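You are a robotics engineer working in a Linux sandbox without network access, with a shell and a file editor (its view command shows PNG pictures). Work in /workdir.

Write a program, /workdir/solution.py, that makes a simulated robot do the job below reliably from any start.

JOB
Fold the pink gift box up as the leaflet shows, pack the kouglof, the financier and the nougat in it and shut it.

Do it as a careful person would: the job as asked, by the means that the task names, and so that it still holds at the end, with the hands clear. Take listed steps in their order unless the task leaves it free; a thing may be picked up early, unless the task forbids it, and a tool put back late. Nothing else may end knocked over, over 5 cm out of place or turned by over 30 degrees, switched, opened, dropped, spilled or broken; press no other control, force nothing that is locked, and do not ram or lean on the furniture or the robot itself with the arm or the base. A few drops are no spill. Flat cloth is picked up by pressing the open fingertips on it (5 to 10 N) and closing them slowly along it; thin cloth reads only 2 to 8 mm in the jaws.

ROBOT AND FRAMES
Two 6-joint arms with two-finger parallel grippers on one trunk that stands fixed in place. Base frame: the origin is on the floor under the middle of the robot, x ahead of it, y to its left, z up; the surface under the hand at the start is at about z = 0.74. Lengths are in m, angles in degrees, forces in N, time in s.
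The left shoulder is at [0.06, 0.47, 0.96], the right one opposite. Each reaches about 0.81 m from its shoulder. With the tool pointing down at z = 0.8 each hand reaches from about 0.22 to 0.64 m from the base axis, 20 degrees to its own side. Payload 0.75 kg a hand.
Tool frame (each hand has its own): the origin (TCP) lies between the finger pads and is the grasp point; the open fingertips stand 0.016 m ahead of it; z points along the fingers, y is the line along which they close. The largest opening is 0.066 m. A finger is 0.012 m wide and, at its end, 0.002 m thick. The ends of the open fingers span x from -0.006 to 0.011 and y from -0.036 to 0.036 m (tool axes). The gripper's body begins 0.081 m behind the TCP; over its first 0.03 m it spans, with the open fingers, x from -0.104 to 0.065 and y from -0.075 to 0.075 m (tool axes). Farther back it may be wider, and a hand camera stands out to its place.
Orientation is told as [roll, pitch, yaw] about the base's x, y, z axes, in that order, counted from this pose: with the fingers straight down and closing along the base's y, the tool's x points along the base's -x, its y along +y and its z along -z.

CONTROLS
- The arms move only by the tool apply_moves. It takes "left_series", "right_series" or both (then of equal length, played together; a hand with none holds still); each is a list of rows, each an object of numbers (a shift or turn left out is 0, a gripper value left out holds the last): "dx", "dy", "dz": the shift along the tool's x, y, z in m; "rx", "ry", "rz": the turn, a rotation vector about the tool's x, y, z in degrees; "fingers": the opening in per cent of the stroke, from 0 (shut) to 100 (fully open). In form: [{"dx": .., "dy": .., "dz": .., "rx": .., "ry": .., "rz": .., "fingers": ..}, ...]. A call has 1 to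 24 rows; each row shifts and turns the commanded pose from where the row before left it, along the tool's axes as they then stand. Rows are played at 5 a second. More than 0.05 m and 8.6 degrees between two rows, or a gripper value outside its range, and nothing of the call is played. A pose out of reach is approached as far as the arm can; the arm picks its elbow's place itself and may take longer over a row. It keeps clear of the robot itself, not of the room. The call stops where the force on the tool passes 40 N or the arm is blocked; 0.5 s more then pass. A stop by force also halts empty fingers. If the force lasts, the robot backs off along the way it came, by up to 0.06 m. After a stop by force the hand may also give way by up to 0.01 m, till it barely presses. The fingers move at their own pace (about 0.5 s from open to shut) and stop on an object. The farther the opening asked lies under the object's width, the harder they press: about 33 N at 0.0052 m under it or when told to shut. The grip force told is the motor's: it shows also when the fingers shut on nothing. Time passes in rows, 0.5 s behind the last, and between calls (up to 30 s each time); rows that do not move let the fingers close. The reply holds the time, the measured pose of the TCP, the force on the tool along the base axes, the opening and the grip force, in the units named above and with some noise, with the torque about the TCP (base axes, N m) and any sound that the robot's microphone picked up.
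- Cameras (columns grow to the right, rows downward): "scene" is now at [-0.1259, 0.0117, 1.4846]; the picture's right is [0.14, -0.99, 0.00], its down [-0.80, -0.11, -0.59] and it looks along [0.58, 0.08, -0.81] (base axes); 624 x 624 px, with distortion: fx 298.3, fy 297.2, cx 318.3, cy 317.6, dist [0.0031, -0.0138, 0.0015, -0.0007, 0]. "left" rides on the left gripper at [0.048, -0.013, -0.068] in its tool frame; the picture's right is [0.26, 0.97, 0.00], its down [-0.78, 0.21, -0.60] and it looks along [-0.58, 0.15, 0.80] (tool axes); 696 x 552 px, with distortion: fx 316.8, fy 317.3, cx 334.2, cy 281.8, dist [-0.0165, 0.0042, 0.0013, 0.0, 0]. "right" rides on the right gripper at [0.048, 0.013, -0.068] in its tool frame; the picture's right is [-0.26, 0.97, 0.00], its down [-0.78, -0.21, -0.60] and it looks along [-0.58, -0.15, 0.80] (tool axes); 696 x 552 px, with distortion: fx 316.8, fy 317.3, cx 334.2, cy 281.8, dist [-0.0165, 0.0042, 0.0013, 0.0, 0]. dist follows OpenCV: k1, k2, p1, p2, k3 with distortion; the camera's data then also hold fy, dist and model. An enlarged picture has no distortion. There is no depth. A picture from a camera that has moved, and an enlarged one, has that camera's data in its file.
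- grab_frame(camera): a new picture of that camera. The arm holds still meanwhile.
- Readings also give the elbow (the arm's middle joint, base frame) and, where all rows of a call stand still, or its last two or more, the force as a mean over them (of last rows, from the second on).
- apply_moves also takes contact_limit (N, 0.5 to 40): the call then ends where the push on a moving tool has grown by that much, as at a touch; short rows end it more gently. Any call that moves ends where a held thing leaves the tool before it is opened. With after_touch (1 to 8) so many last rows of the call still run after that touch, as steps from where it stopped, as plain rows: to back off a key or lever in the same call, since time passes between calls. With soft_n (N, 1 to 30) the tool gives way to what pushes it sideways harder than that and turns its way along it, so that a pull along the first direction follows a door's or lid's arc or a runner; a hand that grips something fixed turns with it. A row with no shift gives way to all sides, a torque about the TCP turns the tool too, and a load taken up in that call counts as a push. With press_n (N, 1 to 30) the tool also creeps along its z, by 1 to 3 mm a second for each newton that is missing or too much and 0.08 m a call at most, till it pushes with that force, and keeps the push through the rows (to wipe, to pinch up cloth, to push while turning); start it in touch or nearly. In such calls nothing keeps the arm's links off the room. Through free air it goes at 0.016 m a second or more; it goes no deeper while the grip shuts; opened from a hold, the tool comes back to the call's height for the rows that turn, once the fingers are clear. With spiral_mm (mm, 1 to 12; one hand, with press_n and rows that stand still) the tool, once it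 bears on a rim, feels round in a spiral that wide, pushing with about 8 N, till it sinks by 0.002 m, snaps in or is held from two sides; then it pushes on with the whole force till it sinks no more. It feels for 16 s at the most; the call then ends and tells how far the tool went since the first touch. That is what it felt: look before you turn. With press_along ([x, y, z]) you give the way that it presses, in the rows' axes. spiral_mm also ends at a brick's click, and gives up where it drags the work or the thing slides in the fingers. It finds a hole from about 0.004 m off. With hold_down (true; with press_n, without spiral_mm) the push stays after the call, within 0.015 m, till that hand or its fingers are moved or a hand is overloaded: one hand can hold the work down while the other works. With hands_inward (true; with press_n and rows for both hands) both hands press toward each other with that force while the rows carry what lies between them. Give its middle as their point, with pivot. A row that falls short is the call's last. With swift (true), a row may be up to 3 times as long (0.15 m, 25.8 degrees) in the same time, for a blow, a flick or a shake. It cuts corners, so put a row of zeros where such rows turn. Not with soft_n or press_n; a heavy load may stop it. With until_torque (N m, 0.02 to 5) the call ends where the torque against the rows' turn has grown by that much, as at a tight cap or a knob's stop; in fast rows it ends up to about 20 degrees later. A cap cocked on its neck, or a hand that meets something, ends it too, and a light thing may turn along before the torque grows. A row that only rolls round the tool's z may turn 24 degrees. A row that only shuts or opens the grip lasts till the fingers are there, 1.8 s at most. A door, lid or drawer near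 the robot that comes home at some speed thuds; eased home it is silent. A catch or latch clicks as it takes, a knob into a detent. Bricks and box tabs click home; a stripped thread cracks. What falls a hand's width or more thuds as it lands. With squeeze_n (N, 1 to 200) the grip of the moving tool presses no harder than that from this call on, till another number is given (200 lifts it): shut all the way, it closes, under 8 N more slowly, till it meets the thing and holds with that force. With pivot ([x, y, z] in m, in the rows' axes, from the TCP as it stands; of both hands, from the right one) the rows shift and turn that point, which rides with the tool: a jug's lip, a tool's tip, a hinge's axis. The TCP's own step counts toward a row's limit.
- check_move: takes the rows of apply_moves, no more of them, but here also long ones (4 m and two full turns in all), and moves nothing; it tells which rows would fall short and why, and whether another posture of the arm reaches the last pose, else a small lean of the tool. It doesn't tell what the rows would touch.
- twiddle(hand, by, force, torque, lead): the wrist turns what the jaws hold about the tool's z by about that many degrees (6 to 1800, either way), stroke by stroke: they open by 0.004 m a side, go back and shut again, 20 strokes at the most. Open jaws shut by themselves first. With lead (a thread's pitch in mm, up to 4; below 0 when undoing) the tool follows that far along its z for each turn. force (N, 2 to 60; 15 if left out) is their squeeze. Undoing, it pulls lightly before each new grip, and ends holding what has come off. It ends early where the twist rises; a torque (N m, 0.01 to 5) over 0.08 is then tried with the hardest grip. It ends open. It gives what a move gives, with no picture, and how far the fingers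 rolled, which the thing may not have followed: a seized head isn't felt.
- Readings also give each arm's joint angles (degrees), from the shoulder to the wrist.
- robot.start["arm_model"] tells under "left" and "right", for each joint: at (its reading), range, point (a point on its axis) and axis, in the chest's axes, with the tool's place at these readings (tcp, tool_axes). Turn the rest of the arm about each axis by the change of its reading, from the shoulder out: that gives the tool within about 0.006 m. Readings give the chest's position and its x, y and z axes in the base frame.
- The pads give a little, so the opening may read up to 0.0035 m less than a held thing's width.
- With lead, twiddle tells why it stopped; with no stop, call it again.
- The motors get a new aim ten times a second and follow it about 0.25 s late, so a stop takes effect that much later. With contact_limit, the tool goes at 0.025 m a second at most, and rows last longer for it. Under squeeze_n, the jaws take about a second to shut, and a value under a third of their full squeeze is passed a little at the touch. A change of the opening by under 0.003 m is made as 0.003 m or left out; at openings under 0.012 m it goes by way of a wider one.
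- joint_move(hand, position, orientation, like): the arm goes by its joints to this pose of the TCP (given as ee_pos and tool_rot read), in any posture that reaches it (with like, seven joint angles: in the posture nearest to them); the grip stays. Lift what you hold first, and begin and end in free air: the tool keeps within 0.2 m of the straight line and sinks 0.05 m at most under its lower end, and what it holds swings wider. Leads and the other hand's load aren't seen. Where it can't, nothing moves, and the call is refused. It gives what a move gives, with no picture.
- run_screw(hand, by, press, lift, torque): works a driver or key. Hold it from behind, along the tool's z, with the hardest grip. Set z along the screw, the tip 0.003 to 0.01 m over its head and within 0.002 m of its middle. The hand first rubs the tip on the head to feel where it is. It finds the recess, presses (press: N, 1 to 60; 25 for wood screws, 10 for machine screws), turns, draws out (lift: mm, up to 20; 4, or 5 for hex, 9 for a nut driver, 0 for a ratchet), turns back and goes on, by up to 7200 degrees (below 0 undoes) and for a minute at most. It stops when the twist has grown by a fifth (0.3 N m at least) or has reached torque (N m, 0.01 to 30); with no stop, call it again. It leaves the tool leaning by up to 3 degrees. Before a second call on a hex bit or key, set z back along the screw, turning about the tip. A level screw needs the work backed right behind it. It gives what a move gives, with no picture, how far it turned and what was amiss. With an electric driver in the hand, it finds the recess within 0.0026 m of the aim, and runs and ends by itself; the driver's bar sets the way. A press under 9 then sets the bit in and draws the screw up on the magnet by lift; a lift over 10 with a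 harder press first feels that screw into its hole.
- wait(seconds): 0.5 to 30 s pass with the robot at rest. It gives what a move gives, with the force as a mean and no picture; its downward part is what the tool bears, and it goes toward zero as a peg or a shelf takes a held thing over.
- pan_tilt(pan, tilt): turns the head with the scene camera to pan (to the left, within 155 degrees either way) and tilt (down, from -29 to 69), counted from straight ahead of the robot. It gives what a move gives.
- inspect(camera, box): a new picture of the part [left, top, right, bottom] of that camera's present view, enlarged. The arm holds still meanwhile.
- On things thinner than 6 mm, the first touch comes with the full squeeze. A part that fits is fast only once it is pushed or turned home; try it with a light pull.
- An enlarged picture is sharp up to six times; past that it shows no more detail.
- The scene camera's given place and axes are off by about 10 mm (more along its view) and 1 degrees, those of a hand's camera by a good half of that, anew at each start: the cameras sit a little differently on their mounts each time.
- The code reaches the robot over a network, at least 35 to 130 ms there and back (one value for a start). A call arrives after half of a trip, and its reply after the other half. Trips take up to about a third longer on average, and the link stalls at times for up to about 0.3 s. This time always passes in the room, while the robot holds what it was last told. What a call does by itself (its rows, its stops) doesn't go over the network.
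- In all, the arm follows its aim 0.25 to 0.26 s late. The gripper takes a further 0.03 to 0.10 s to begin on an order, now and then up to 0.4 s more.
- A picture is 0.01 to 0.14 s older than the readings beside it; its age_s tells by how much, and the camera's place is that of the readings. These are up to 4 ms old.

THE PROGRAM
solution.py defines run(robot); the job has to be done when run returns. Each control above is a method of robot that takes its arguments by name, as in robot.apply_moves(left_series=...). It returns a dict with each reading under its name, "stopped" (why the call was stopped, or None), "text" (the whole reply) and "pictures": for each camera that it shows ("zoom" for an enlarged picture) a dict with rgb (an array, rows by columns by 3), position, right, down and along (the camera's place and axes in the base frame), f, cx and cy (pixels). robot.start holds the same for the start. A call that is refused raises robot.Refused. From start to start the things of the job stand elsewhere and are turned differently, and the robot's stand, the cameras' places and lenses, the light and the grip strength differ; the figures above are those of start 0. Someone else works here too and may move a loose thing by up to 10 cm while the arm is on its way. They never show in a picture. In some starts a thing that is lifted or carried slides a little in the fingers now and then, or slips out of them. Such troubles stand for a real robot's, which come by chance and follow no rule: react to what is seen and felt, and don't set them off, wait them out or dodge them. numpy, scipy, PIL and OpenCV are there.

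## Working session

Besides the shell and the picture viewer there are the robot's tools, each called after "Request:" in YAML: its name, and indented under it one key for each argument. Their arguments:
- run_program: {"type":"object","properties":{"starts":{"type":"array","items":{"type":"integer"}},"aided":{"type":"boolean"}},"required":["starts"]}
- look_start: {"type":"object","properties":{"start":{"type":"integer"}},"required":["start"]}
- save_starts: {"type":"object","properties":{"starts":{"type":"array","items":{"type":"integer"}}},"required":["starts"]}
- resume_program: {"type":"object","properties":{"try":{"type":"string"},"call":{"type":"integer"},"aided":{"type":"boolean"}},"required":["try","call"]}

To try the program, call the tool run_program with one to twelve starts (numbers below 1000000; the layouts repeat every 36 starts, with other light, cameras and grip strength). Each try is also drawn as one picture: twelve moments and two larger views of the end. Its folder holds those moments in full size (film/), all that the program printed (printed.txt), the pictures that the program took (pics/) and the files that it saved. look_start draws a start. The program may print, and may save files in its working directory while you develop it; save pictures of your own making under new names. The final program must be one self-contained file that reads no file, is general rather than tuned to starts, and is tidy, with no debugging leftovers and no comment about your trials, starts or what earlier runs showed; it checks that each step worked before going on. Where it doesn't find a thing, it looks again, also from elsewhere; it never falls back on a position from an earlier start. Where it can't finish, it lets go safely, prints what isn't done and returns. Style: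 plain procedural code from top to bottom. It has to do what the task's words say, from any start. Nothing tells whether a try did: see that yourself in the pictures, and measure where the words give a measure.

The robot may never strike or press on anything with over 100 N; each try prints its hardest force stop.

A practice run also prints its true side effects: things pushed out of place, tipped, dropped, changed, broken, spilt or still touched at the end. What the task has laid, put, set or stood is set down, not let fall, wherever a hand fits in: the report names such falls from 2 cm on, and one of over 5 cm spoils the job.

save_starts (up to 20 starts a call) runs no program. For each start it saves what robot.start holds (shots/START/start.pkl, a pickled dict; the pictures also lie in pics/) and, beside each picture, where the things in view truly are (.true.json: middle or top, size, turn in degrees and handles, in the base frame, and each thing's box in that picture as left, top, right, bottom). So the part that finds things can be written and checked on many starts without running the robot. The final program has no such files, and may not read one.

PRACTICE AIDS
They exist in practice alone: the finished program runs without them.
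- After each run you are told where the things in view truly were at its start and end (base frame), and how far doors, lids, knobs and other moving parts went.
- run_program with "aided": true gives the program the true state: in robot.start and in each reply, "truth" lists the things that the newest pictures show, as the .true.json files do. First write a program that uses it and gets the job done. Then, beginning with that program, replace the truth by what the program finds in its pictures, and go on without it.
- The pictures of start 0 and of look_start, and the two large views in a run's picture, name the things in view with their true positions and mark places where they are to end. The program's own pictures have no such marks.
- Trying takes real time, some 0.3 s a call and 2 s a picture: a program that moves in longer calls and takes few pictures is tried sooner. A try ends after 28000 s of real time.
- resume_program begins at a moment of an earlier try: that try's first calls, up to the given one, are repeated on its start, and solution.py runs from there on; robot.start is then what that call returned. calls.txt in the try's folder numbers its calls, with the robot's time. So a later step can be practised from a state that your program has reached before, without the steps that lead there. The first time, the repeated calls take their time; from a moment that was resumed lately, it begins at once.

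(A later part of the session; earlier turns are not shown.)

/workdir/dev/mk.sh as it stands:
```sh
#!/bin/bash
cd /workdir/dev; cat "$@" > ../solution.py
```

```bash
cd /workdir; ls; ls src; wc -l src/*.py; cat src/mk.sh; cat src/a_base.py
```

```text
__pycache__
dev
pics
runs
shots
solution.py
src
start0
a_base.py
b_see.py
c_cal.py
chk.py
d_ops.py
dbg.py
mk.sh
o1.py
o2.py
o3.py
off.py
t1.py
t2.py
t3.py
t4.py
t5.py
  279 src/a_base.py
  261 src/b_see.py
  111 src/c_cal.py
   36 src/chk.py
   89 src/d_ops.py
   53 src/dbg.py
   13 src/o1.py
   27 src/o2.py
   12 src/o3.py
    4 src/off.py
   17 src/t1.py
   39 src/t2.py
   25 src/t3.py
   45 src/t4.py
   35 src/t5.py
 1046 total
#!/bin/bash
# mk.sh [-r RUNDIR MARK] files...
cd /workdir/src
R="RESUME = None"
if [ "$1" = "-r" ]; then d=$(ls -d /workdir/runs/$2* | head -1); R="RESUME = '$(cat $d/mark_$3.txt)'"; grep "MARK $3 " $d/printed.txt; shift 3; fi
{ cat [a-c]_*.py; cat $(ls [d-y]_*.py 2>/dev/null) /dev/null; cat dbg.py; echo "$R"; cat "$@"; } > ../solution.py
python3 -m py_compile ../solution.py
"""Fold the pink gift box, pack the three cakes in it and shut it.

Lengths are in mm, angles in degrees, forces in N.  A pose is a pair: the point
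midway between the fingertips, and the tool's axes as the columns of a matrix.
The box frame has u to the right along the box, v toward the lid and z up.
"""
import itertools
import math
from types import SimpleNamespace

import cv2
import numpy as np
from scipy.optimize import least_squares
from scipy.spatial.transform import Rotation

X, Y, Z = np.eye(3)
HANDS = {"left": 1, "right": -1}
TABLE = 740.0
CARD = 3.0

state = SimpleNamespace()


class Trouble(Exception):
    """A step did not go as planned."""


# ---------------------------------------------------------------- geometry

def vec(*values):
    return np.array(values, float)


def unit(v):
    return np.asarray(v, float) / np.linalg.norm(v)


def sin(angle):
    return math.sin(math.radians(angle))


def cos(angle):
    return math.cos(math.radians(angle))


def wrap(angle, period=360):
    return (angle + period / 2) % period - period / 2


def turn(axis, angle):
    """Rotation about a unit axis."""
    return cv2.Rodrigues(np.asarray(axis, float) * math.radians(angle))[0]


def rotation_vector(matrix):
    return Rotation.from_matrix(matrix).as_rotvec(degrees=True)


def tool_axes(shaft, closing):
    """Tool axes for a hand that stands along `shaft` from its tips and closes along `closing`."""
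    z = -unit(shaft)
    y = unit(closing - z * (closing @ z))
    return np.column_stack([np.cross(y, z), y, z])


def direction(azimuth, tilt):
    """Unit vector that leans by `tilt` from the vertical toward `azimuth`."""
    return vec(sin(tilt) * cos(azimuth), sin(tilt) * sin(azimuth), cos(tilt))


# ---------------------------------------------------------------- arm model

UPPER_ARM, ELBOW_SET, FOREARM = math.hypot(300, 60), math.degrees(math.atan2(60, 300)), 300.0
WRIST_TO_TIPS = vec(3.5, 0, 215.7)
TCP_TO_TIPS = vec(3.5, 0, 16)
FLANGE = np.array([[0, 0, 1.0], [0, 1, 0], [-1, 0, 0]])
TOOL_DOWN = np.diag([-1.0, 1, -1])
JOINT_LOW = vec(-170, -100, 8, -165, 8, -172)
JOINT_HIGH = vec(170, 68, 172, 165, 123, 172)
STIFFNESS = vec(1500, 5300, 3500, 1000, 1200, 500)  # N mm per degree
FRICTION = vec(0.2, 0.5, 0.4, 0.15, 0.1, 0.3)       # degrees by which a moving joint trails
OPEN = 66.0


def shoulder(hand):
    return vec(60, 470 * HANDS[hand], 960)


def chain(hand, q):
    """Pose of the tool, and a point on and the direction of each joint's axis."""
    side, base = HANDS[hand], shoulder(hand)
    waist = turn(Z, -side * q[0])
    elbow = base + waist @ turn(Y, q[1] + ELBOW_SET) @ Z * UPPER_ARM
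    forearm = waist @ turn(Y, q[1] + q[2] - 90)
    wrist = elbow + forearm[:, 0] * FOREARM
    rolled = forearm @ turn(X, -side * q[3])
    bent = rolled @ turn(Y, q[4])
    axes = bent @ turn(X, -side * q[5]) @ FLANGE
    pivots = np.array([base, base, elbow, wrist, wrist, wrist])
    lines = np.array([-side * Z, waist[:, 1], waist[:, 1], -side * forearm[:, 0], rolled[:, 1], -side * bent[:, 0]])
    return (wrist + axes @ WRIST_TO_TIPS, axes), pivots, lines


def forward(hand, q):
    return chain(hand, q)[0]


def inverse(hand, pose):
    """Joint angles for a pose; NaN where the arm is too short."""
    side = HANDS[hand]
    wrist = pose[0] - pose[1] @ WRIST_TO_TIPS - shoulder(hand)
    cosine = (wrist @ wrist - UPPER_ARM ** 2 - FOREARM ** 2) / (2 * UPPER_ARM * FOREARM)
    if cosine > 1:
        return np.full(6, np.nan)
    azimuth, bend = math.degrees(math.atan2(wrist[1], wrist[0])), math.degrees(math.acos(cosine))
    lean = math.degrees(math.atan2(math.hypot(*wrist[:2]), wrist[2])
                        - math.atan2(FOREARM * sin(bend), UPPER_ARM + FOREARM * cosine))
    m = (turn(Z, azimuth) @ turn(Y, lean + bend - 90)).T @ pose[1] @ FLANGE.T
    roll, pitch, spin = np.degrees([math.atan2(m[1, 0], -m[2, 0]), math.acos(np.clip(m[0, 0], -1, 1)),
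                                    math.atan2(m[0, 1], m[0, 2])])
    return vec(-side * azimuth, lean - ELBOW_SET, bend + ELBOW_SET, -side * roll, pitch, -side * spin)


def reachable(hand, pose, margin=0.0):
    q = inverse(hand, pose) - state.arms[hand].offset
    return bool(np.all((q > JOINT_LOW + margin) & (q < JOINT_HIGH - margin)))


# ---------------------------------------------------------------- motion

def call(name, **arguments):
    reply = getattr(state.robot, name)(**arguments)
    if "left_ee_pos" in reply:
        state.reading = reply
    return reply


def read_pose(hand):
    axes = Rotation.from_euler("xyz", state.reading[hand + "_tool_rot"], degrees=True).as_matrix() @ TOOL_DOWN
    return 1000 * np.array(state.reading[hand + "_ee_pos"]) + axes @ TCP_TO_TIPS, axes


def read_joints(hand):
    return inverse(hand, read_pose(hand))


def actual(hand):
    """Where the tool really is: the readings corrected by the calibration."""
    return forward(hand, read_joints(hand) + state.arms[hand].offset)


def force(hand):
    return np.array(state.reading[hand + "_ft_force"])


def gap(hand):
    return 1000 * state.reading[hand + "_finger_gap"]


def new_arm(hand):
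    """offset: true minus read joint angles; sag: read minus commanded; way: each joint's last direction."""
    return SimpleNamespace(offset=np.zeros(6), sag=np.zeros(6), way=np.zeros(6), command=read_pose(hand),
                           aim=read_pose(hand), joints=read_joints(hand), push=np.zeros(3), opening=OPEN)


def key(point, axes, opening=None, push=(0, 0, 0)):
    """A waypoint: a pose, the opening there, and the force that the tips are to exert there."""
    return SimpleNamespace(pose=(np.asarray(point, float), axes), opening=opening, push=np.asarray(push, float))


def between(a, b, share):
    twist = rotation_vector(a[1].T @ b[1])
    return a[0] + (b[0] - a[0]) * share, a[1] @ turn(twist, share)


def distance(a, b, step, angle):
    """The number of rows that it takes from pose a to pose b."""
    return max(np.linalg.norm(b[0] - a[0]) / step, np.linalg.norm(rotation_vector(a[1].T @ b[1])) / angle)


def interpolate(hand, keys, step, angle):
    arm = state.arms[hand]
    last, rows = key(*arm.aim, arm.opening, arm.push), []
    for k in keys:
        opening = last.opening if k.opening is None else k.opening
        count = max(1, math.ceil(max(distance(last.pose, k.pose, step, angle), abs(opening - last.opening) / 25,
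                                     np.linalg.norm(k.push - last.push) / 5) - 1e-6))
        for share in np.arange(1, count + 1) / count:
            rows.append(key(*between(last.pose, k.pose, share), last.opening + (opening - last.opening) * share,
                            last.push + (k.push - last.push) * share))
        last = rows[-1]
    return rows


def compensate(hand, row):
    """The pose to command so that the soft, sticky joints come to this row and exert its force."""
    arm = state.arms[hand]
    if not reachable(hand, row.pose):
        raise Trouble("the %s arm does not reach %s" % (hand, np.round(row.pose[0])))
    q = inverse(hand, row.pose)
    _, pivots, lines = chain(hand, q)
    give = np.cross(lines, row.pose[0] - pivots) @ row.push / STIFFNESS
    change = q - arm.joints + give - getattr(arm, "give", 0)
    arm.way = np.clip(arm.way + change / 0.06, -1, 1)
    arm.joints, arm.give, arm.aim, arm.push, arm.opening = q, give, row.pose, row.push, row.opening
    return forward(hand, q - arm.offset - arm.sag + arm.way * FRICTION + give)


def series(hand, poses, openings):
    arm, rows = state.arms[hand], []
    for (point, axes), opening in zip(poses, openings):
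        start, frame = arm.command
        shift = frame.T @ (point - start - (axes - frame) @ TCP_TO_TIPS) / 1000
        values = [*shift, *rotation_vector(frame.T @ axes), np.clip(100 * opening / OPEN, 0, 100)]
        rows.append(dict(zip(("dx", "dy", "dz", "rx", "ry", "rz", "fingers"), map(float, values))))
        arm.command = point, axes
    return rows


def resume_from_here(hand):
    arm = state.arms[hand]
    arm.command, arm.aim, arm.push, arm.give = read_pose(hand), actual(hand), np.zeros(3), 0
    arm.joints, arm.way = inverse(hand, arm.aim), np.zeros(6)


def play(paths, **options):
    """Play rows, given for one hand or both, in calls of at most 24."""
    count = max(map(len, paths.values()))
    poses, openings = {hand: [] for hand in paths}, {hand: [] for hand in paths}
    plan = {hand: [rows[min(i, len(rows) - 1)] for i in range(count)] for hand, rows in paths.items()}
    for hand, rows in plan.items():
        for row in rows:
            if not reachable(hand, row.pose):
                raise Trouble("the %s arm does not reach %s" % (hand, np.round(row.pose[0])))
    last = {hand: state.arms[hand].command for hand in paths}
    for i in range(count):
        goal = {hand: compensate(hand, plan[hand][i]) for hand in paths}
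        parts = max(1, math.ceil(max(distance(last[hand], goal[hand], 46, 8.2) for hand in paths)))
        for hand, part in itertools.product(paths, range(1, parts + 1)):
            poses[hand].append(between(last[hand], goal[hand], part / parts))
            openings[hand].append(plan[hand][i].opening)
        last = goal
    for first in range(0, max(map(len, poses.values())), 24):
        rows = {hand + "_series": series(hand, poses[hand][first:first + 24], openings[hand][first:first + 24])
                for hand in paths}
        stopped = call("apply_moves", **rows, **options)["stopped"]
        if stopped:
            for hand in paths:
                resume_from_here(hand)
            raise Trouble("a move was stopped: " + stopped)


def move(hand, *keys, step=30.0, angle=7.0, **options):
    """Go through waypoints on straight lines, by at most `step` and `angle` a row."""
    play({hand: interpolate(hand, keys, step, angle)}, **options)


def swing(hand, goal):
    """Rows that go to a waypoint by the joints, which is safe from the wrist's limits."""
    arm = state.arms[hand]
    if not reachable(hand, goal.pose):
        raise Trouble("the %s arm does not reach %s" % (hand, np.round(goal.pose[0])))
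    start, end = inverse(hand, arm.aim), inverse(hand, goal.pose)
    probes = [forward(hand, start + (end - start) * share) for share in np.linspace(0, 1, 9)]
    count = max(1, math.ceil(8 * max(distance(a, b, 36, 7.2) for a, b in zip(probes, probes[1:]))))
    opening = arm.opening if goal.opening is None else goal.opening
    return [key(*forward(hand, start + (end - start) * share), opening) for share in np.arange(1, count + 1) / count]


def settle(hand, tolerance=1.2):
    """In free air: learn how the joints sag here, and make up for it."""
    arm = state.arms[hand]
    for _ in range(3):
        if np.linalg.norm(actual(hand)[0] - arm.aim[0]) < tolerance:
            return
        reached = read_joints(hand) + arm.offset
        arm.sag = arm.sag + reached - arm.joints
        arm.joints = reached
        play({hand: [key(*arm.aim, arm.opening)] * 2})
```

```bash
cd /workdir/src; cat b_see.py
```

```text
# ---------------------------------------------------------------- box model

def panel_table():
    """Each panel's parent, a point on its hinge, the way it points and its outline, on the flat blank."""
    def mirrored(half):
        return half + [(-u, v) for u, v in reversed(half)]

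    panels = {
        "floor": (None, (0, 0), (0, 1), mirrored([(108.2, -51.5), (108.2, 51.5)])),
        "front": ("floor", (0, -51.5), (0, -1),
                  mirrored([(4, -98.6), (9, -102.5), (11, -108.8), (105.3, -108.8), (105.3, -51.5)])),
        "back": ("floor", (0, 51.5), (0, 1), mirrored([(105.3, 51.5), (105.3, 109.3)])),
        "lid": ("back", (0, 109.3), (0, 1), mirrored([(97.3, 109.3), (97.3, 209)])),
        "flap": ("lid", (0, 209), (0, 1),
                 mirrored([(92.2, 209), (92.2, 238), (89.5, 249), (82, 257.5), (70, 260.8)])),
    }
    ear = [(105.3, 54.3), (148.5, 54.3), (152.5, 58), (152.5, 91), (127.3, 105.2), (105.3, 106.7)]
    wing = [(97.3, 111.5), (105, 113), (117, 119.5), (130, 132.5), (145.7, 154.5), (145.7, 185.5), (97.3, 202)]
    for side, s in (("left", -1), ("right", 1)):
        for name, parent, hinge, outline in (
                ("front ear", "front", 105.3, [(u, -v) for u, v in reversed(ear)]),
                ("back ear", "back", 105.3, ear),
                ("wing", "lid", 97.3, wing),
                ("outer", "floor", 108.2, [(108.2, -52.5), (166.3, -52.5), (166.3, 52.5), (108.2, 52.5)]),
                ("top", side + " outer", 166.3, [(166.3, -48.5), (173.2, -48.5), (173.2, 48.5), (166.3, 48.5)]),
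                ("inner", side + " top", 173.2, [(173.2, -48.3), (229, -46), (229, -9.5), (231.5, -9.5),
                                                 (231.5, 9.5), (229, 9.5), (229, 46), (173.2, 48.3)])):
            panels[side + " " + name] = (parent, (s * hinge, 0), (s, 0), [(s * u, v) for u, v in outline[::s]])
    return {name: SimpleNamespace(parent=parent, hinge=vec(*hinge, CARD / 2), outward=vec(*outward, 0),
                                  outline=np.array([(u, v, CARD / 2) for u, v in outline]))
            for name, (parent, hinge, outward, outline) in panels.items()}


PANELS = panel_table()
HINGES = list(PANELS)[1:]


def placements(box):
    """For each panel, the rotation and shift that take it from the flat blank into the room."""
    placed = {"floor": (turn(Z, box["yaw"]), vec(box["x"], box["y"], TABLE))}
    for name in HINGES:
        panel = PANELS[name]
        axes, shift = placed[panel.parent]
        fold = turn(vec(panel.outward[1], -panel.outward[0], 0), box[name])
        placed[name] = axes @ fold, shift + axes @ (panel.hinge - fold @ panel.hinge)
    return placed


def flat_box(x, y, yaw):
    return {"x": x, "y": y, "yaw": yaw, **dict.fromkeys(HINGES, 0.0)}


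def corners(box):
    return [PANELS[name].outline @ axes.T + shift for name, (axes, shift) in placements(box).items()]


def at(u, v, z):
    """A point of the box frame, in the room."""
    return vec(state.box["x"], state.box["y"], TABLE) + along(u, v, z)


def along(u, v, z):
    """A direction of the box frame, in the room."""
    return turn(Z, state.box["yaw"]) @ vec(u, v, z)


def border_samples(spacing=5.0):
    """Points on the panels' borders: their panel's number, place and direction on the flat blank."""
    samples = []
    for number, panel in enumerate(PANELS.values()):
        for a, b in zip(panel.outline, np.roll(panel.outline, -1, axis=0)):
            count = int(np.linalg.norm(b - a) / spacing)
            samples += [(number, *(a + (b - a) * (i + 0.5) / count), *unit(b - a)) for i in range(count)]
    samples = np.array(samples)
    return samples[:, 0].astype(int), samples[:, 1:4], samples[:, 4:]


BORDER_PANEL, BORDER_POINT, BORDER_WAY = border_samples()


def border(box, eye, chosen=slice(None)):
    """Border points on the faces that look toward `eye`, and the border's direction at each."""
    placed = placements(box).values()
    axes = np.array([p[0] for p in placed])[BORDER_PANEL[chosen]]
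    points = np.einsum("nij,nj->ni", axes, BORDER_POINT[chosen]) + np.array([p[1] for p in placed])[BORDER_PANEL[chosen]]
    facing = np.sign(np.sum((eye - points) * axes[:, :, 2], axis=1, keepdims=True))
    return points + axes[:, :, 2] * facing * CARD / 2, np.einsum("nij,nj->ni", axes, BORDER_WAY[chosen])


# ---------------------------------------------------------------- pictures

def as_view(picture, camera):
    """A picture with its lens and told place; for a hand's camera also its place in the tool."""
    left, _, right = np.linalg.svd(np.array([picture["right"], picture["down"], picture["along"]]).T)
    rgb = cv2.GaussianBlur(picture["rgb"].astype(np.float32), (0, 0), 0.7)
    view = SimpleNamespace(camera=camera, rgb=rgb, told=(1000 * np.array(picture["position"]), left @ right),
                           focal=vec(picture["f"], picture.get("fy", picture["f"])),
                           centre=vec(picture["cx"], picture["cy"]), dist=picture.get("dist", [0] * 5))
    if camera in HANDS:
        point, axes = read_pose(camera)
        view.joints = read_joints(camera)
        view.told = axes.T @ (view.told[0] - point), axes.T @ view.told[1]
    view.pose = camera_pose(view)
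    return view


def camera_pose(view, mount=None, offset=None):
    mount = state.mounts[view.camera] if mount is None else mount
    point, axes = view.told[0] + view.told[1] @ mount[3:], view.told[1] @ turn(mount[:3], 1)
    if view.camera not in HANDS:
        return point, axes
    tips, tool = forward(view.camera, view.joints + (state.arms[view.camera].offset if offset is None else offset))
    return tips + tool @ point, tool @ axes


def project(view, points, pose=None):
    origin, axes = pose or view.pose
    local = (points - origin) @ axes
    x, y = np.moveaxis(np.clip(local[..., :2] / np.maximum(local[..., 2:], 1), -1.8, 1.8), -1, 0)
    k1, k2, p1, p2, k3 = view.dist
    r2 = np.minimum(x * x + y * y, 2.4)
    gain = 1 + k1 * r2 + k2 * r2 ** 2 + k3 * r2 ** 3
    return view.centre + view.focal * np.stack([x * gain + 2 * p1 * x * y + p2 * (r2 + 2 * x * x),
                                                y * gain + p1 * (r2 + 2 * y * y) + 2 * p2 * x * y], -1)


def sample(image, pixels):
    pixels = pixels.astype(np.float32)
    return cv2.remap(image, pixels[..., 0], pixels[..., 1], cv2.INTER_LINEAR, borderMode=cv2.BORDER_CONSTANT)


def photograph(camera):
    return as_view(call("grab_frame", camera=camera)["pictures"][camera], camera)


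def close_up(points, margin=25):
    """An enlarged picture of the head camera that holds these points."""
    pixels = project(state.overview, np.asarray(points))
    low, high = pixels.min(0), pixels.max(0)
    size = state.overview.rgb.shape[0]
    half = int(min(max(52, (high - low).max() / 2 + margin / 3), size / 2 - 1))
    u, v = np.clip((low + high) / 2, half, size - half).astype(int).tolist()
    reply = call("inspect", camera="scene", box=[u - half, v - half, u + half, v + half])
    return as_view(reply["pictures"]["zoom"], "scene")


def blueness(rgb):
    return np.log((rgb[..., 2] + 8) / (rgb[..., 1] + 8))


def pink_score(rgb):
    """+1 on the card's pink, -1 on wood and gold, 0 on what is dark or grey."""
    redness = np.log((rgb[..., 0] + 8) / (rgb[..., 1] + 8))
    blue, lit = blueness(rgb), rgb[..., 0] > 105
    needed = 0.085 * np.clip((255 - rgb[..., 1]) / 35, 0.2, 1)
    pink = lit & (blue > -0.085) & (redness > needed) & (redness + blue > needed * 1.15)
    return pink.astype(np.float32) - (lit & (blue < -0.1))


def silhouette(outlines, shape):
    mask = np.zeros(shape[:2], np.uint8)
    for outline in outlines:
        cv2.fillPoly(mask, [np.round(outline * 8).astype(np.int32)], 1, shift=3)
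    return mask


def search(view, box, reach, turns, cell=4.0):
    """The shift and turn on the table that lay the box's silhouette best on the pink in a picture."""
    eye, size = view.pose[0], int(310 / cell)
    span = int(reach / cell) + size
    grid = np.arange(-span, span + 1) * cell
    gx, gy = np.meshgrid(box["x"] + grid, box["y"] + grid)
    score = pink_score(sample(view.rgb, project(view, np.dstack([gx, gy, np.full_like(gx, TABLE + CARD)]))))
    found = []
    for yaw in box["yaw"] + np.asarray(turns):
        shadows = [eye[:2] + (c[:, :2] - eye[:2]) * (eye[2] - TABLE - CARD) / (eye[2] - c[:, 2:])
                   for c in corners({**box, "yaw": yaw})]
        inside = silhouette([(s - (box["x"], box["y"])) / cell + size for s in shadows], (2 * size + 1,) * 2)
        around = cv2.dilate(inside, np.ones((13, 13), np.uint8))
        template = 2 * inside.astype(np.float32) - around
        _, best, _, (i, j) = cv2.minMaxLoc(cv2.matchTemplate(score, template, cv2.TM_CCORR))
        found.append((best / around.sum(), grid[i + size], grid[j + size], yaw))
    quality, dx, dy, yaw = max(found)
    return {**box, "x": box["x"] + dx, "y": box["y"] + dy, "yaw": yaw}, quality


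def find_edges(view, box, reach, pose=None):
    """Where the pink ends near the box's predicted silhouette: sample numbers, pixels and normals."""
    pose = pose or view.pose
    points, ways = border(box, pose[0])
    pixels = project(view, points, pose)
    tangent = project(view, points + ways, pose) - pixels
    normals = tangent[:, ::-1] * (1, -1) / (np.linalg.norm(tangent, axis=1, keepdims=True) + 1e-9)
    outlines = [np.linspace(c, np.roll(c, -1, axis=0), 4, endpoint=False, axis=1).reshape(-1, 3) for c in corners(box)]
    mask = silhouette([project(view, o, pose) for o in outlines], view.rgb.shape)
    scale = view.focal[0] / np.maximum((points - pose[0]) @ pose[1][:, 2], 40)[:, None]

    def covered(millimetres):
        return sample(mask, (pixels + normals * scale * millimetres)[None])[0] > 0

    normals *= np.where(covered(3) & ~covered(-3), -1, 1)[:, None]
    free = covered(-3) & ~covered(3) & ~covered(6)
    steps = np.arange(-reach - 4, reach + 4.1, 0.5)
    colours = sample(view.rgb, pixels[:, None] + normals[:, None] * steps[:, None])
    blue, score = blueness(colours), pink_score(colours)
    valid = (score[:, :-16] > 0) & (colours[:, 16:, 0] > 100) & (blue[:, :-16] - blue[:, 16:] > 0.045)
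    strength = np.where(valid, colours[:, 6:-10, 2] - colours[:, 10:-6, 2] + 60 * (blue[:, 5:-11] - blue[:, 11:-5]), 0)
    weights = np.maximum(strength - 0.75 * strength.max(1, keepdims=True), 0)
    weights *= np.abs(np.arange(weights.shape[1]) - strength.argmax(1)[:, None]) < 4
    chosen = np.flatnonzero(free & (strength.max(1) > 7))
    shift = weights[chosen] @ steps[8:-8] / weights[chosen].sum(1)
    return chosen, pixels[chosen] + normals[chosen] * shift[:, None], normals[chosen]


def edge_errors(view, box, edges, pose=None):
    pose = pose or view.pose
    chosen, pixels, normals = edges
    return np.sum((project(view, border(box, pose[0], chosen)[0], pose) - pixels) * normals, axis=1)


def robust_fit(errors, spread, noise):
    """Parameters, near zero by `spread`, that make the errors small; outliers count little."""
    def residuals(x):
        e = errors(x * spread) / noise
        return np.r_[np.sign(e) * np.sqrt(np.log1p(e * e)), x]

    return least_squares(residuals, np.zeros(len(spread)), diff_step=None, max_nfev=15, xtol=1e-4).x * spread


def fit_box(view, box, spreads, reaches=(16, 8, 4, 3)):
    """Fit the named entries of the box to a picture; also tell which border samples agree."""
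    names, spread, start = list(spreads), vec(*spreads.values()), dict(box)
    for reach in reaches:
        edges = find_edges(view, box, reach)
        if len(edges[0]) < 12:
            return start, []

        def changed(x):
            return {**start, **{name: start[name] + d for name, d in zip(names, x)}}

        box = changed(robust_fit(lambda x: edge_errors(view, changed(x), edges), spread, max(1.0, reach / 4)))
    return box, edges[0][np.abs(edge_errors(view, box, edges)) < 1.5]


def fit_camera(view, box, reaches):
    """The camera's pose as the flat blank's outline tells it, and the edges that tell so."""
    pose = view.pose
    for reach in reaches:
        edges = find_edges(view, box, reach, pose)
        if len(edges[0]) < 30:
            return None

        def changed(x, start=pose):
            return start[0] + x[3:], start[1] @ turn(x[:3], 1)

        pose = changed(robust_fit(lambda x: edge_errors(view, box, edges, changed(x)), vec(3, 3, 3, 15, 15, 15),
                                  max(0.7, reach / 5)))
    good = np.abs(edge_errors(view, box, edges, pose)) < 1.5
    return tuple(part[good] for part in edges) if good.sum() > max(30, 0.6 * len(good)) else None
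```

```bash
cd /workdir/src; cat c_cal.py; cat d_ops.py; cat dbg.py
```

```text
# ---------------------------------------------------------------- calibration

MOUNT_SPREAD = {"scene": vec(1, 1, 1, 8, 8, 12), "left": vec(0.6, 0.6, 0.6, 4, 4, 6), "right": vec(0.6, 0.6, 0.6, 4, 4, 6)}
OFFSET_SPREAD = vec(1.5, 1.5, 1.5, 3, 3, 3)


def park_key(hand):
    return key((270, 430 * HANDS[hand], 985), TOOL_DOWN, OPEN)


def find_blank():
    """Look for the flat blank on the whole table."""
    for _ in range(3):
        state.overview = photograph("scene")
        box, quality = search(state.overview, flat_box(360, 160, -90), 260, range(-180, 180, 4))
        if quality > 0.3:
            return box
    raise Trouble("the flat box is not in sight")


def survey_poses(hand, count):
    """Poses, as unlike as may be, from which a hand's camera looks down on the blank."""
    far = max(540, max(c[:, 0].max() for c in corners(state.box)) - 20)
    found = []
    for (u, v), height, azimuth, tilt, spin in itertools.product(
            ((-130, 50), (0, 110), (130, 50)), (95, 165), range(0, 360, 45), (12, 30, 46), range(0, 360, 45)):
        axes = tool_axes(direction(azimuth, tilt), direction(spin, 90))
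        look = axes @ unit((-0.3, 0, 0.95))
        if look[2] > -0.78:
            continue
        pose = at(u, v, 0) + look * height / look[2], axes
        wrist = pose[0] - axes @ WRIST_TO_TIPS
        q = inverse(hand, pose)
        if (reachable(hand, pose, 14) and abs(q[3]) < 95 and q[4] > 25 and pose[0][0] > 235
                and max(wrist[0], pose[0][0] + 60) + 50 < far and np.linalg.norm(wrist - shoulder(hand)) > 260):
            found.append(q)
    if len(found) < 3 * count:
        raise Trouble("the %s hand cannot look at the blank" % hand)
    found = np.array(found)
    scaled = found / (25, 35, 60, 35, 35, 90)
    picked = [np.argmin(np.abs(scaled - np.median(scaled, axis=0)).sum(1))]
    while len(picked) < count:
        picked.append(np.argmax(np.linalg.norm(scaled[:, None] - scaled[picked], axis=2).min(1)))
    return [forward(hand, q) for q in sorted(found[picked], key=lambda q: q[5] + q[3] / 2)]


def adjust(shots):
    """Fit the joints' offsets, the cameras' mounts and the blank's place to all edges seen so far."""
    cameras, boxes = list(state.mounts), list({id(box): box for _, box, _ in shots}.values())
    spread = np.r_[np.concatenate([MOUNT_SPREAD[c] for c in cameras]), OFFSET_SPREAD, OFFSET_SPREAD,
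                   np.tile((30, 30, 4), len(boxes))]
    starts = [vec(box["x"], box["y"], box["yaw"]) for box in boxes]

    def apply(x):
        state.mounts = dict(zip(cameras, x[:18].reshape(3, 6)))
        for hand, offset in zip(HANDS, x[18:30].reshape(2, 6)):
            state.arms[hand].offset = offset
        for box, start, change in zip(boxes, starts, x[30:].reshape(-1, 3)):
            box["x"], box["y"], box["yaw"] = start + change
        for view, _, _ in shots:
            view.pose = camera_pose(view)

    def errors(x):
        apply(x)
        return np.concatenate([edge_errors(*shot) for shot in shots])

    rough = least_squares(lambda x: np.r_[errors(x * spread) / 3, x], np.zeros(len(spread)), loss="soft_l1",
                          max_nfev=25).x
    apply(least_squares(lambda x: np.r_[errors(x * spread) / 1.5, x / 2], rough, loss="cauchy", max_nfev=25).x * spread)
    return [np.median(np.abs(edge_errors(*shot))) for shot in shots]


def survey_shot(view, box):
    """Match one picture with the flat blank, though its camera's place is known only roughly."""
    told = view.pose
    seen, _ = search(view, box, 70, range(-12, 13, 2))
    back = turn(Z, box["yaw"] - seen["yaw"])
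    view.pose = back @ (told[0] - (seen["x"], seen["y"], 0)) + (box["x"], box["y"], 0), back @ told[1]
    edges = fit_camera(view, box, (24, 14, 8, 4, 3))
    view.pose = told
    return edges and (view, box, edges)


def calibrate(hand):
    """Learn where the hand really is from how its camera sees the flat blank."""
    arm = state.arms[hand]
    box = find_blank()
    shots = [survey_shot(close_up(np.vstack(corners(box))), box)]
    state.box = box
    for pose in survey_poses(hand, 8):
        play({hand: swing(hand, key(*pose, OPEN)) + [key(*pose, OPEN)]})
        shots.append(survey_shot(photograph(hand), box))
    play({hand: swing(hand, park_key(hand))})
    state.shots += [shot for shot in shots if shot]
    misfits = adjust(state.shots)
    print(hand, np.round(misfits, 2), [len(s[2][0]) for s in state.shots], np.round(arm.offset, 2), np.round(state.mounts[hand], 1))
    state.overview.pose = camera_pose(state.overview)
    for name, other in state.arms.items():
        other.joints = inverse(name, other.aim)
        other.aim = forward(name, other.joints + other.offset - getattr(other, "known", 0))
        other.joints, other.known = inverse(name, other.aim), other.offset


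def begin(robot):
    state.robot, state.reading, state.shots = robot, robot.start, []
    state.arms = {hand: new_arm(hand) for hand in HANDS}
    state.mounts = {camera: np.zeros(6) for camera in MOUNT_SPREAD}
    play({hand: swing(hand, park_key(hand)) for hand in HANDS})
    call("pan_tilt", pan=10, tilt=53)


# ---------------------------------------------------------------- touching the box

TIP_HALF_WIDTH = 6.25


def look(**spreads):
    """Find the box again, and the angles of the named hinges."""
    spreads = {"x": 15, "y": 15, "yaw": 5, **{k.replace("_", " "): v for k, v in spreads.items()}}
    view = close_up(np.vstack(corners(state.box)), 60)
    t = truth_box()
    state.box.update({h: t[h] for h in HINGES})
    guess, quality = search(view, state.box, 40, range(-12, 13, 2))
    state.box, agreed = fit_box(view, guess, spreads)
    print('#%d' % D.n, 'seen (%.0f %.0f %.1f)' % (state.box['x'], state.box['y'], state.box['yaw']), 'q %.2f %d' % (quality, len(agreed)), '| true', short(t))


def stance(azimuth, tilt, camera):
    """Tool axes in the box frame: the shaft leans by `tilt` toward `azimuth`, and the camera is on the side of `camera`."""
    shaft = along(*direction(azimuth, tilt))
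    return tool_axes(shaft, np.cross(-shaft, along(*camera)))


def backed(goal, length=0, height=0):
    """The waypoint drawn back along the tool and lifted."""
    return key(goal.pose[0] - goal.pose[1][:, 2] * length + Z * height, goal.pose[1], goal.opening)


def here(hand):
    arm = state.arms[hand]
    return key(*arm.aim, arm.opening)


def arrive(hand, goal, length=0, height=90):
    play({hand: swing(hand, backed(goal, length, height))})
    move(hand, goal, step=20)
    settle(hand)


def press(hand, point, axes, newtons, length=30, height=50):
    """Set the shut fingertips on a point and lean on it."""
    spot = point + Z * TIP_HALF_WIDTH * abs(axes[2, 0])
    arrive(hand, key(spot + Z * 8, axes, 0), length, height)
    idle = force(hand)[2]
    for _ in range(4):
        move(hand, key(spot, axes, 0, -Z * (newtons - 2)), step=4)
        missing = newtons - (force(hand)[2] - idle)
        if abs(missing) < 0.25 * newtons:
            return
        spot = spot - Z * np.clip(missing / 4, -4, 4)
    raise Trouble("the %s hand finds no hold" % hand)


def let_go(hand, length=30, height=60):
    move(hand, backed(here(hand), 0, 6), step=4)
    move(hand, backed(here(hand), length, height))


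def drag(hand, shift):
    """Slide the box along under the pressing fingertips."""
    arm = state.arms[hand]
    move(hand, key(arm.aim[0] + shift, arm.aim[1], 0, arm.push), step=12)
    state.box["x"] += shift[0]
    state.box["y"] += shift[1]


def crease_frame(name, offset, camera):
    """A function that gives waypoints in the plane across the crease between the floor and a wall.

    It takes a point (outward, up) from the crease, the elevation of the hand's shaft
    over the outward direction, and which tip is there: -1 inner, 1 outer, 0 both.
    """
    panel = PANELS[name]
    outward = along(*panel.outward)
    origin = at(*(panel.hinge[:2] + np.abs(panel.outward[1::-1]) * offset), CARD / 2)
    sign = np.sign(tool_axes(Z, outward)[:, 0] @ along(*camera))

    def waypoint(place, elevation, opening, tip=0, push=(0, 0), width=None):
        shaft = outward * cos(elevation) + Z * sin(elevation)
        across = outward * sin(elevation) - Z * cos(elevation)
        point = origin + outward * place[0] + Z * place[1] - across * tip * (width or opening) / 2
        return key(point, tool_axes(shaft, sign * across), opening, outward * push[0] + Z * push[1])

    return waypoint


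def polar(radius, angle):
    return radius * vec(cos(angle), sin(angle))


# ---- development aids
import pickle, base64, zlib, time
np.set_printoptions(linewidth=200, suppress=True, precision=1)
D = SimpleNamespace(n=0, log=[], views=[], truth={}, last=[], t0=time.time())
_call = call
def call(name, **arguments):
    r = _call(name, **arguments); D.n += 1
    if r.get('pictures'):
        D.last = r.get('truth', [])
        for t in D.last: D.truth[t['name'].replace('pink gift box ', '')] = t
    if name == 'apply_moves':
        D.log.append((D.n, [k[:-7] for k in arguments if k.endswith('_series')], {h: (a.command, a.aim, a.push, a.way.copy(), a.sag.copy(), a.offset.copy(), a.opening) for h, a in state.arms.items()},
                      {k: v for k, v in r.items() if k not in ('pictures', 'truth', 'text')}))
        if r.get('sound') or r.get('sounds'): print('   SOUND call', D.n, r.get('sound') or r.get('sounds'))
        elif any(w in r['text'] for w in ('click', 'thud', 'crack', 'heard')): print('   SOUND call', D.n, [l for l in r['text'].split('\n') if any(w in l for w in ('click', 'thud', 'crack', 'heard'))])
    return r
_as_view = as_view
def as_view(picture, camera):
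    v = _as_view(picture, camera)
    D.views.append((D.n, camera, picture, {k: x for k, x in state.reading.items() if k not in ('pictures', 'truth', 'text')}, dict(getattr(state, 'box', {})), D.last, dict(state.mounts), {h: a.offset for h, a in state.arms.items()}))
    return v
def dump():
    pickle.dump((D.log, D.views), open('log.pkl', 'wb'))
def mark(name):
    s = {k: v for k, v in vars(state).items() if k not in ('robot', 'reading', 'shots')}
    if 'overview' in s: s['overview'] = SimpleNamespace(**{**vars(s['overview']), 'rgb': np.zeros((624, 1, 1), 'u1')})
    open('mark_%s.txt' % name, 'w').write(base64.b64encode(zlib.compress(pickle.dumps((D.n, s)))).decode())
    print('MARK', name, 'call', D.n, 'clock', state.reading.get('clock'), 'real %.0f' % (time.time() - D.t0))
def restore(robot):
    D.n, s = pickle.loads(zlib.decompress(base64.b64decode(RESUME)))
    vars(state).update(s); state.robot = robot; state.shots = []; state.reading = robot.start
    if 'left_ee_pos' not in robot.start: call('wait', seconds=0.5)
NAMES = {'front wall': 'front', 'back wall': 'back', 'tuck flap': 'flap'}
for _s in ('left', 'right'): NAMES.update({_s + ' outer wall': _s + ' outer', _s + ' wall top': _s + ' top', _s + ' inner wall': _s + ' inner', _s + ' lid wing': _s + ' wing'})
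def truth_box(last=None, box=None):
    b = dict(box if box is not None else state.box); last = D.last if last is None else last
    for t in last:
        n = t['name'].replace('pink gift box ', '')
        if n == 'pink gift box': b['x'], b['y'], b['yaw'], b['tilt'] = t['centre'][0] * 1000, t['centre'][1] * 1000, t['yaw'], t['tilt']
        if 'now' in t and NAMES.get(n, n) in PANELS: b[NAMES.get(n, n)] = t['now']
    return b
def short(b):
    return '(%.0f %.0f %.1f%s) ' % (b['x'], b['y'], b['yaw'], ' tilt %s' % b['tilt'] if b.get('tilt') else '') + ', '.join('%s %.0f' % (''.join(w[0] for w in h.split()) if ' ' in h else h, b[h]) for h in HINGES if abs(b[h]) > 1.4)
def peek(tag, points=None, keep=True):
    v = close_up(np.vstack(corners(state.box)) if points is None else points, 40)
    b = truth_box(); print('#%d' % D.n, tag, short(b))
    if keep: state.box = b
    return v
def tell(hand, tag=''):
    a = state.arms[hand]; B = turn(Z, state.box['yaw']); p, R = actual(hand)
    print('   ', tag, hand[0], 'tip', B.T @ (p - at(0, 0, 0)), 'err', B.T @ (p - a.aim[0]), 'F', B.T @ force(hand), 'gap %.1f %.1fN' % (gap(hand), state.reading[hand + '_finger_force']))
```

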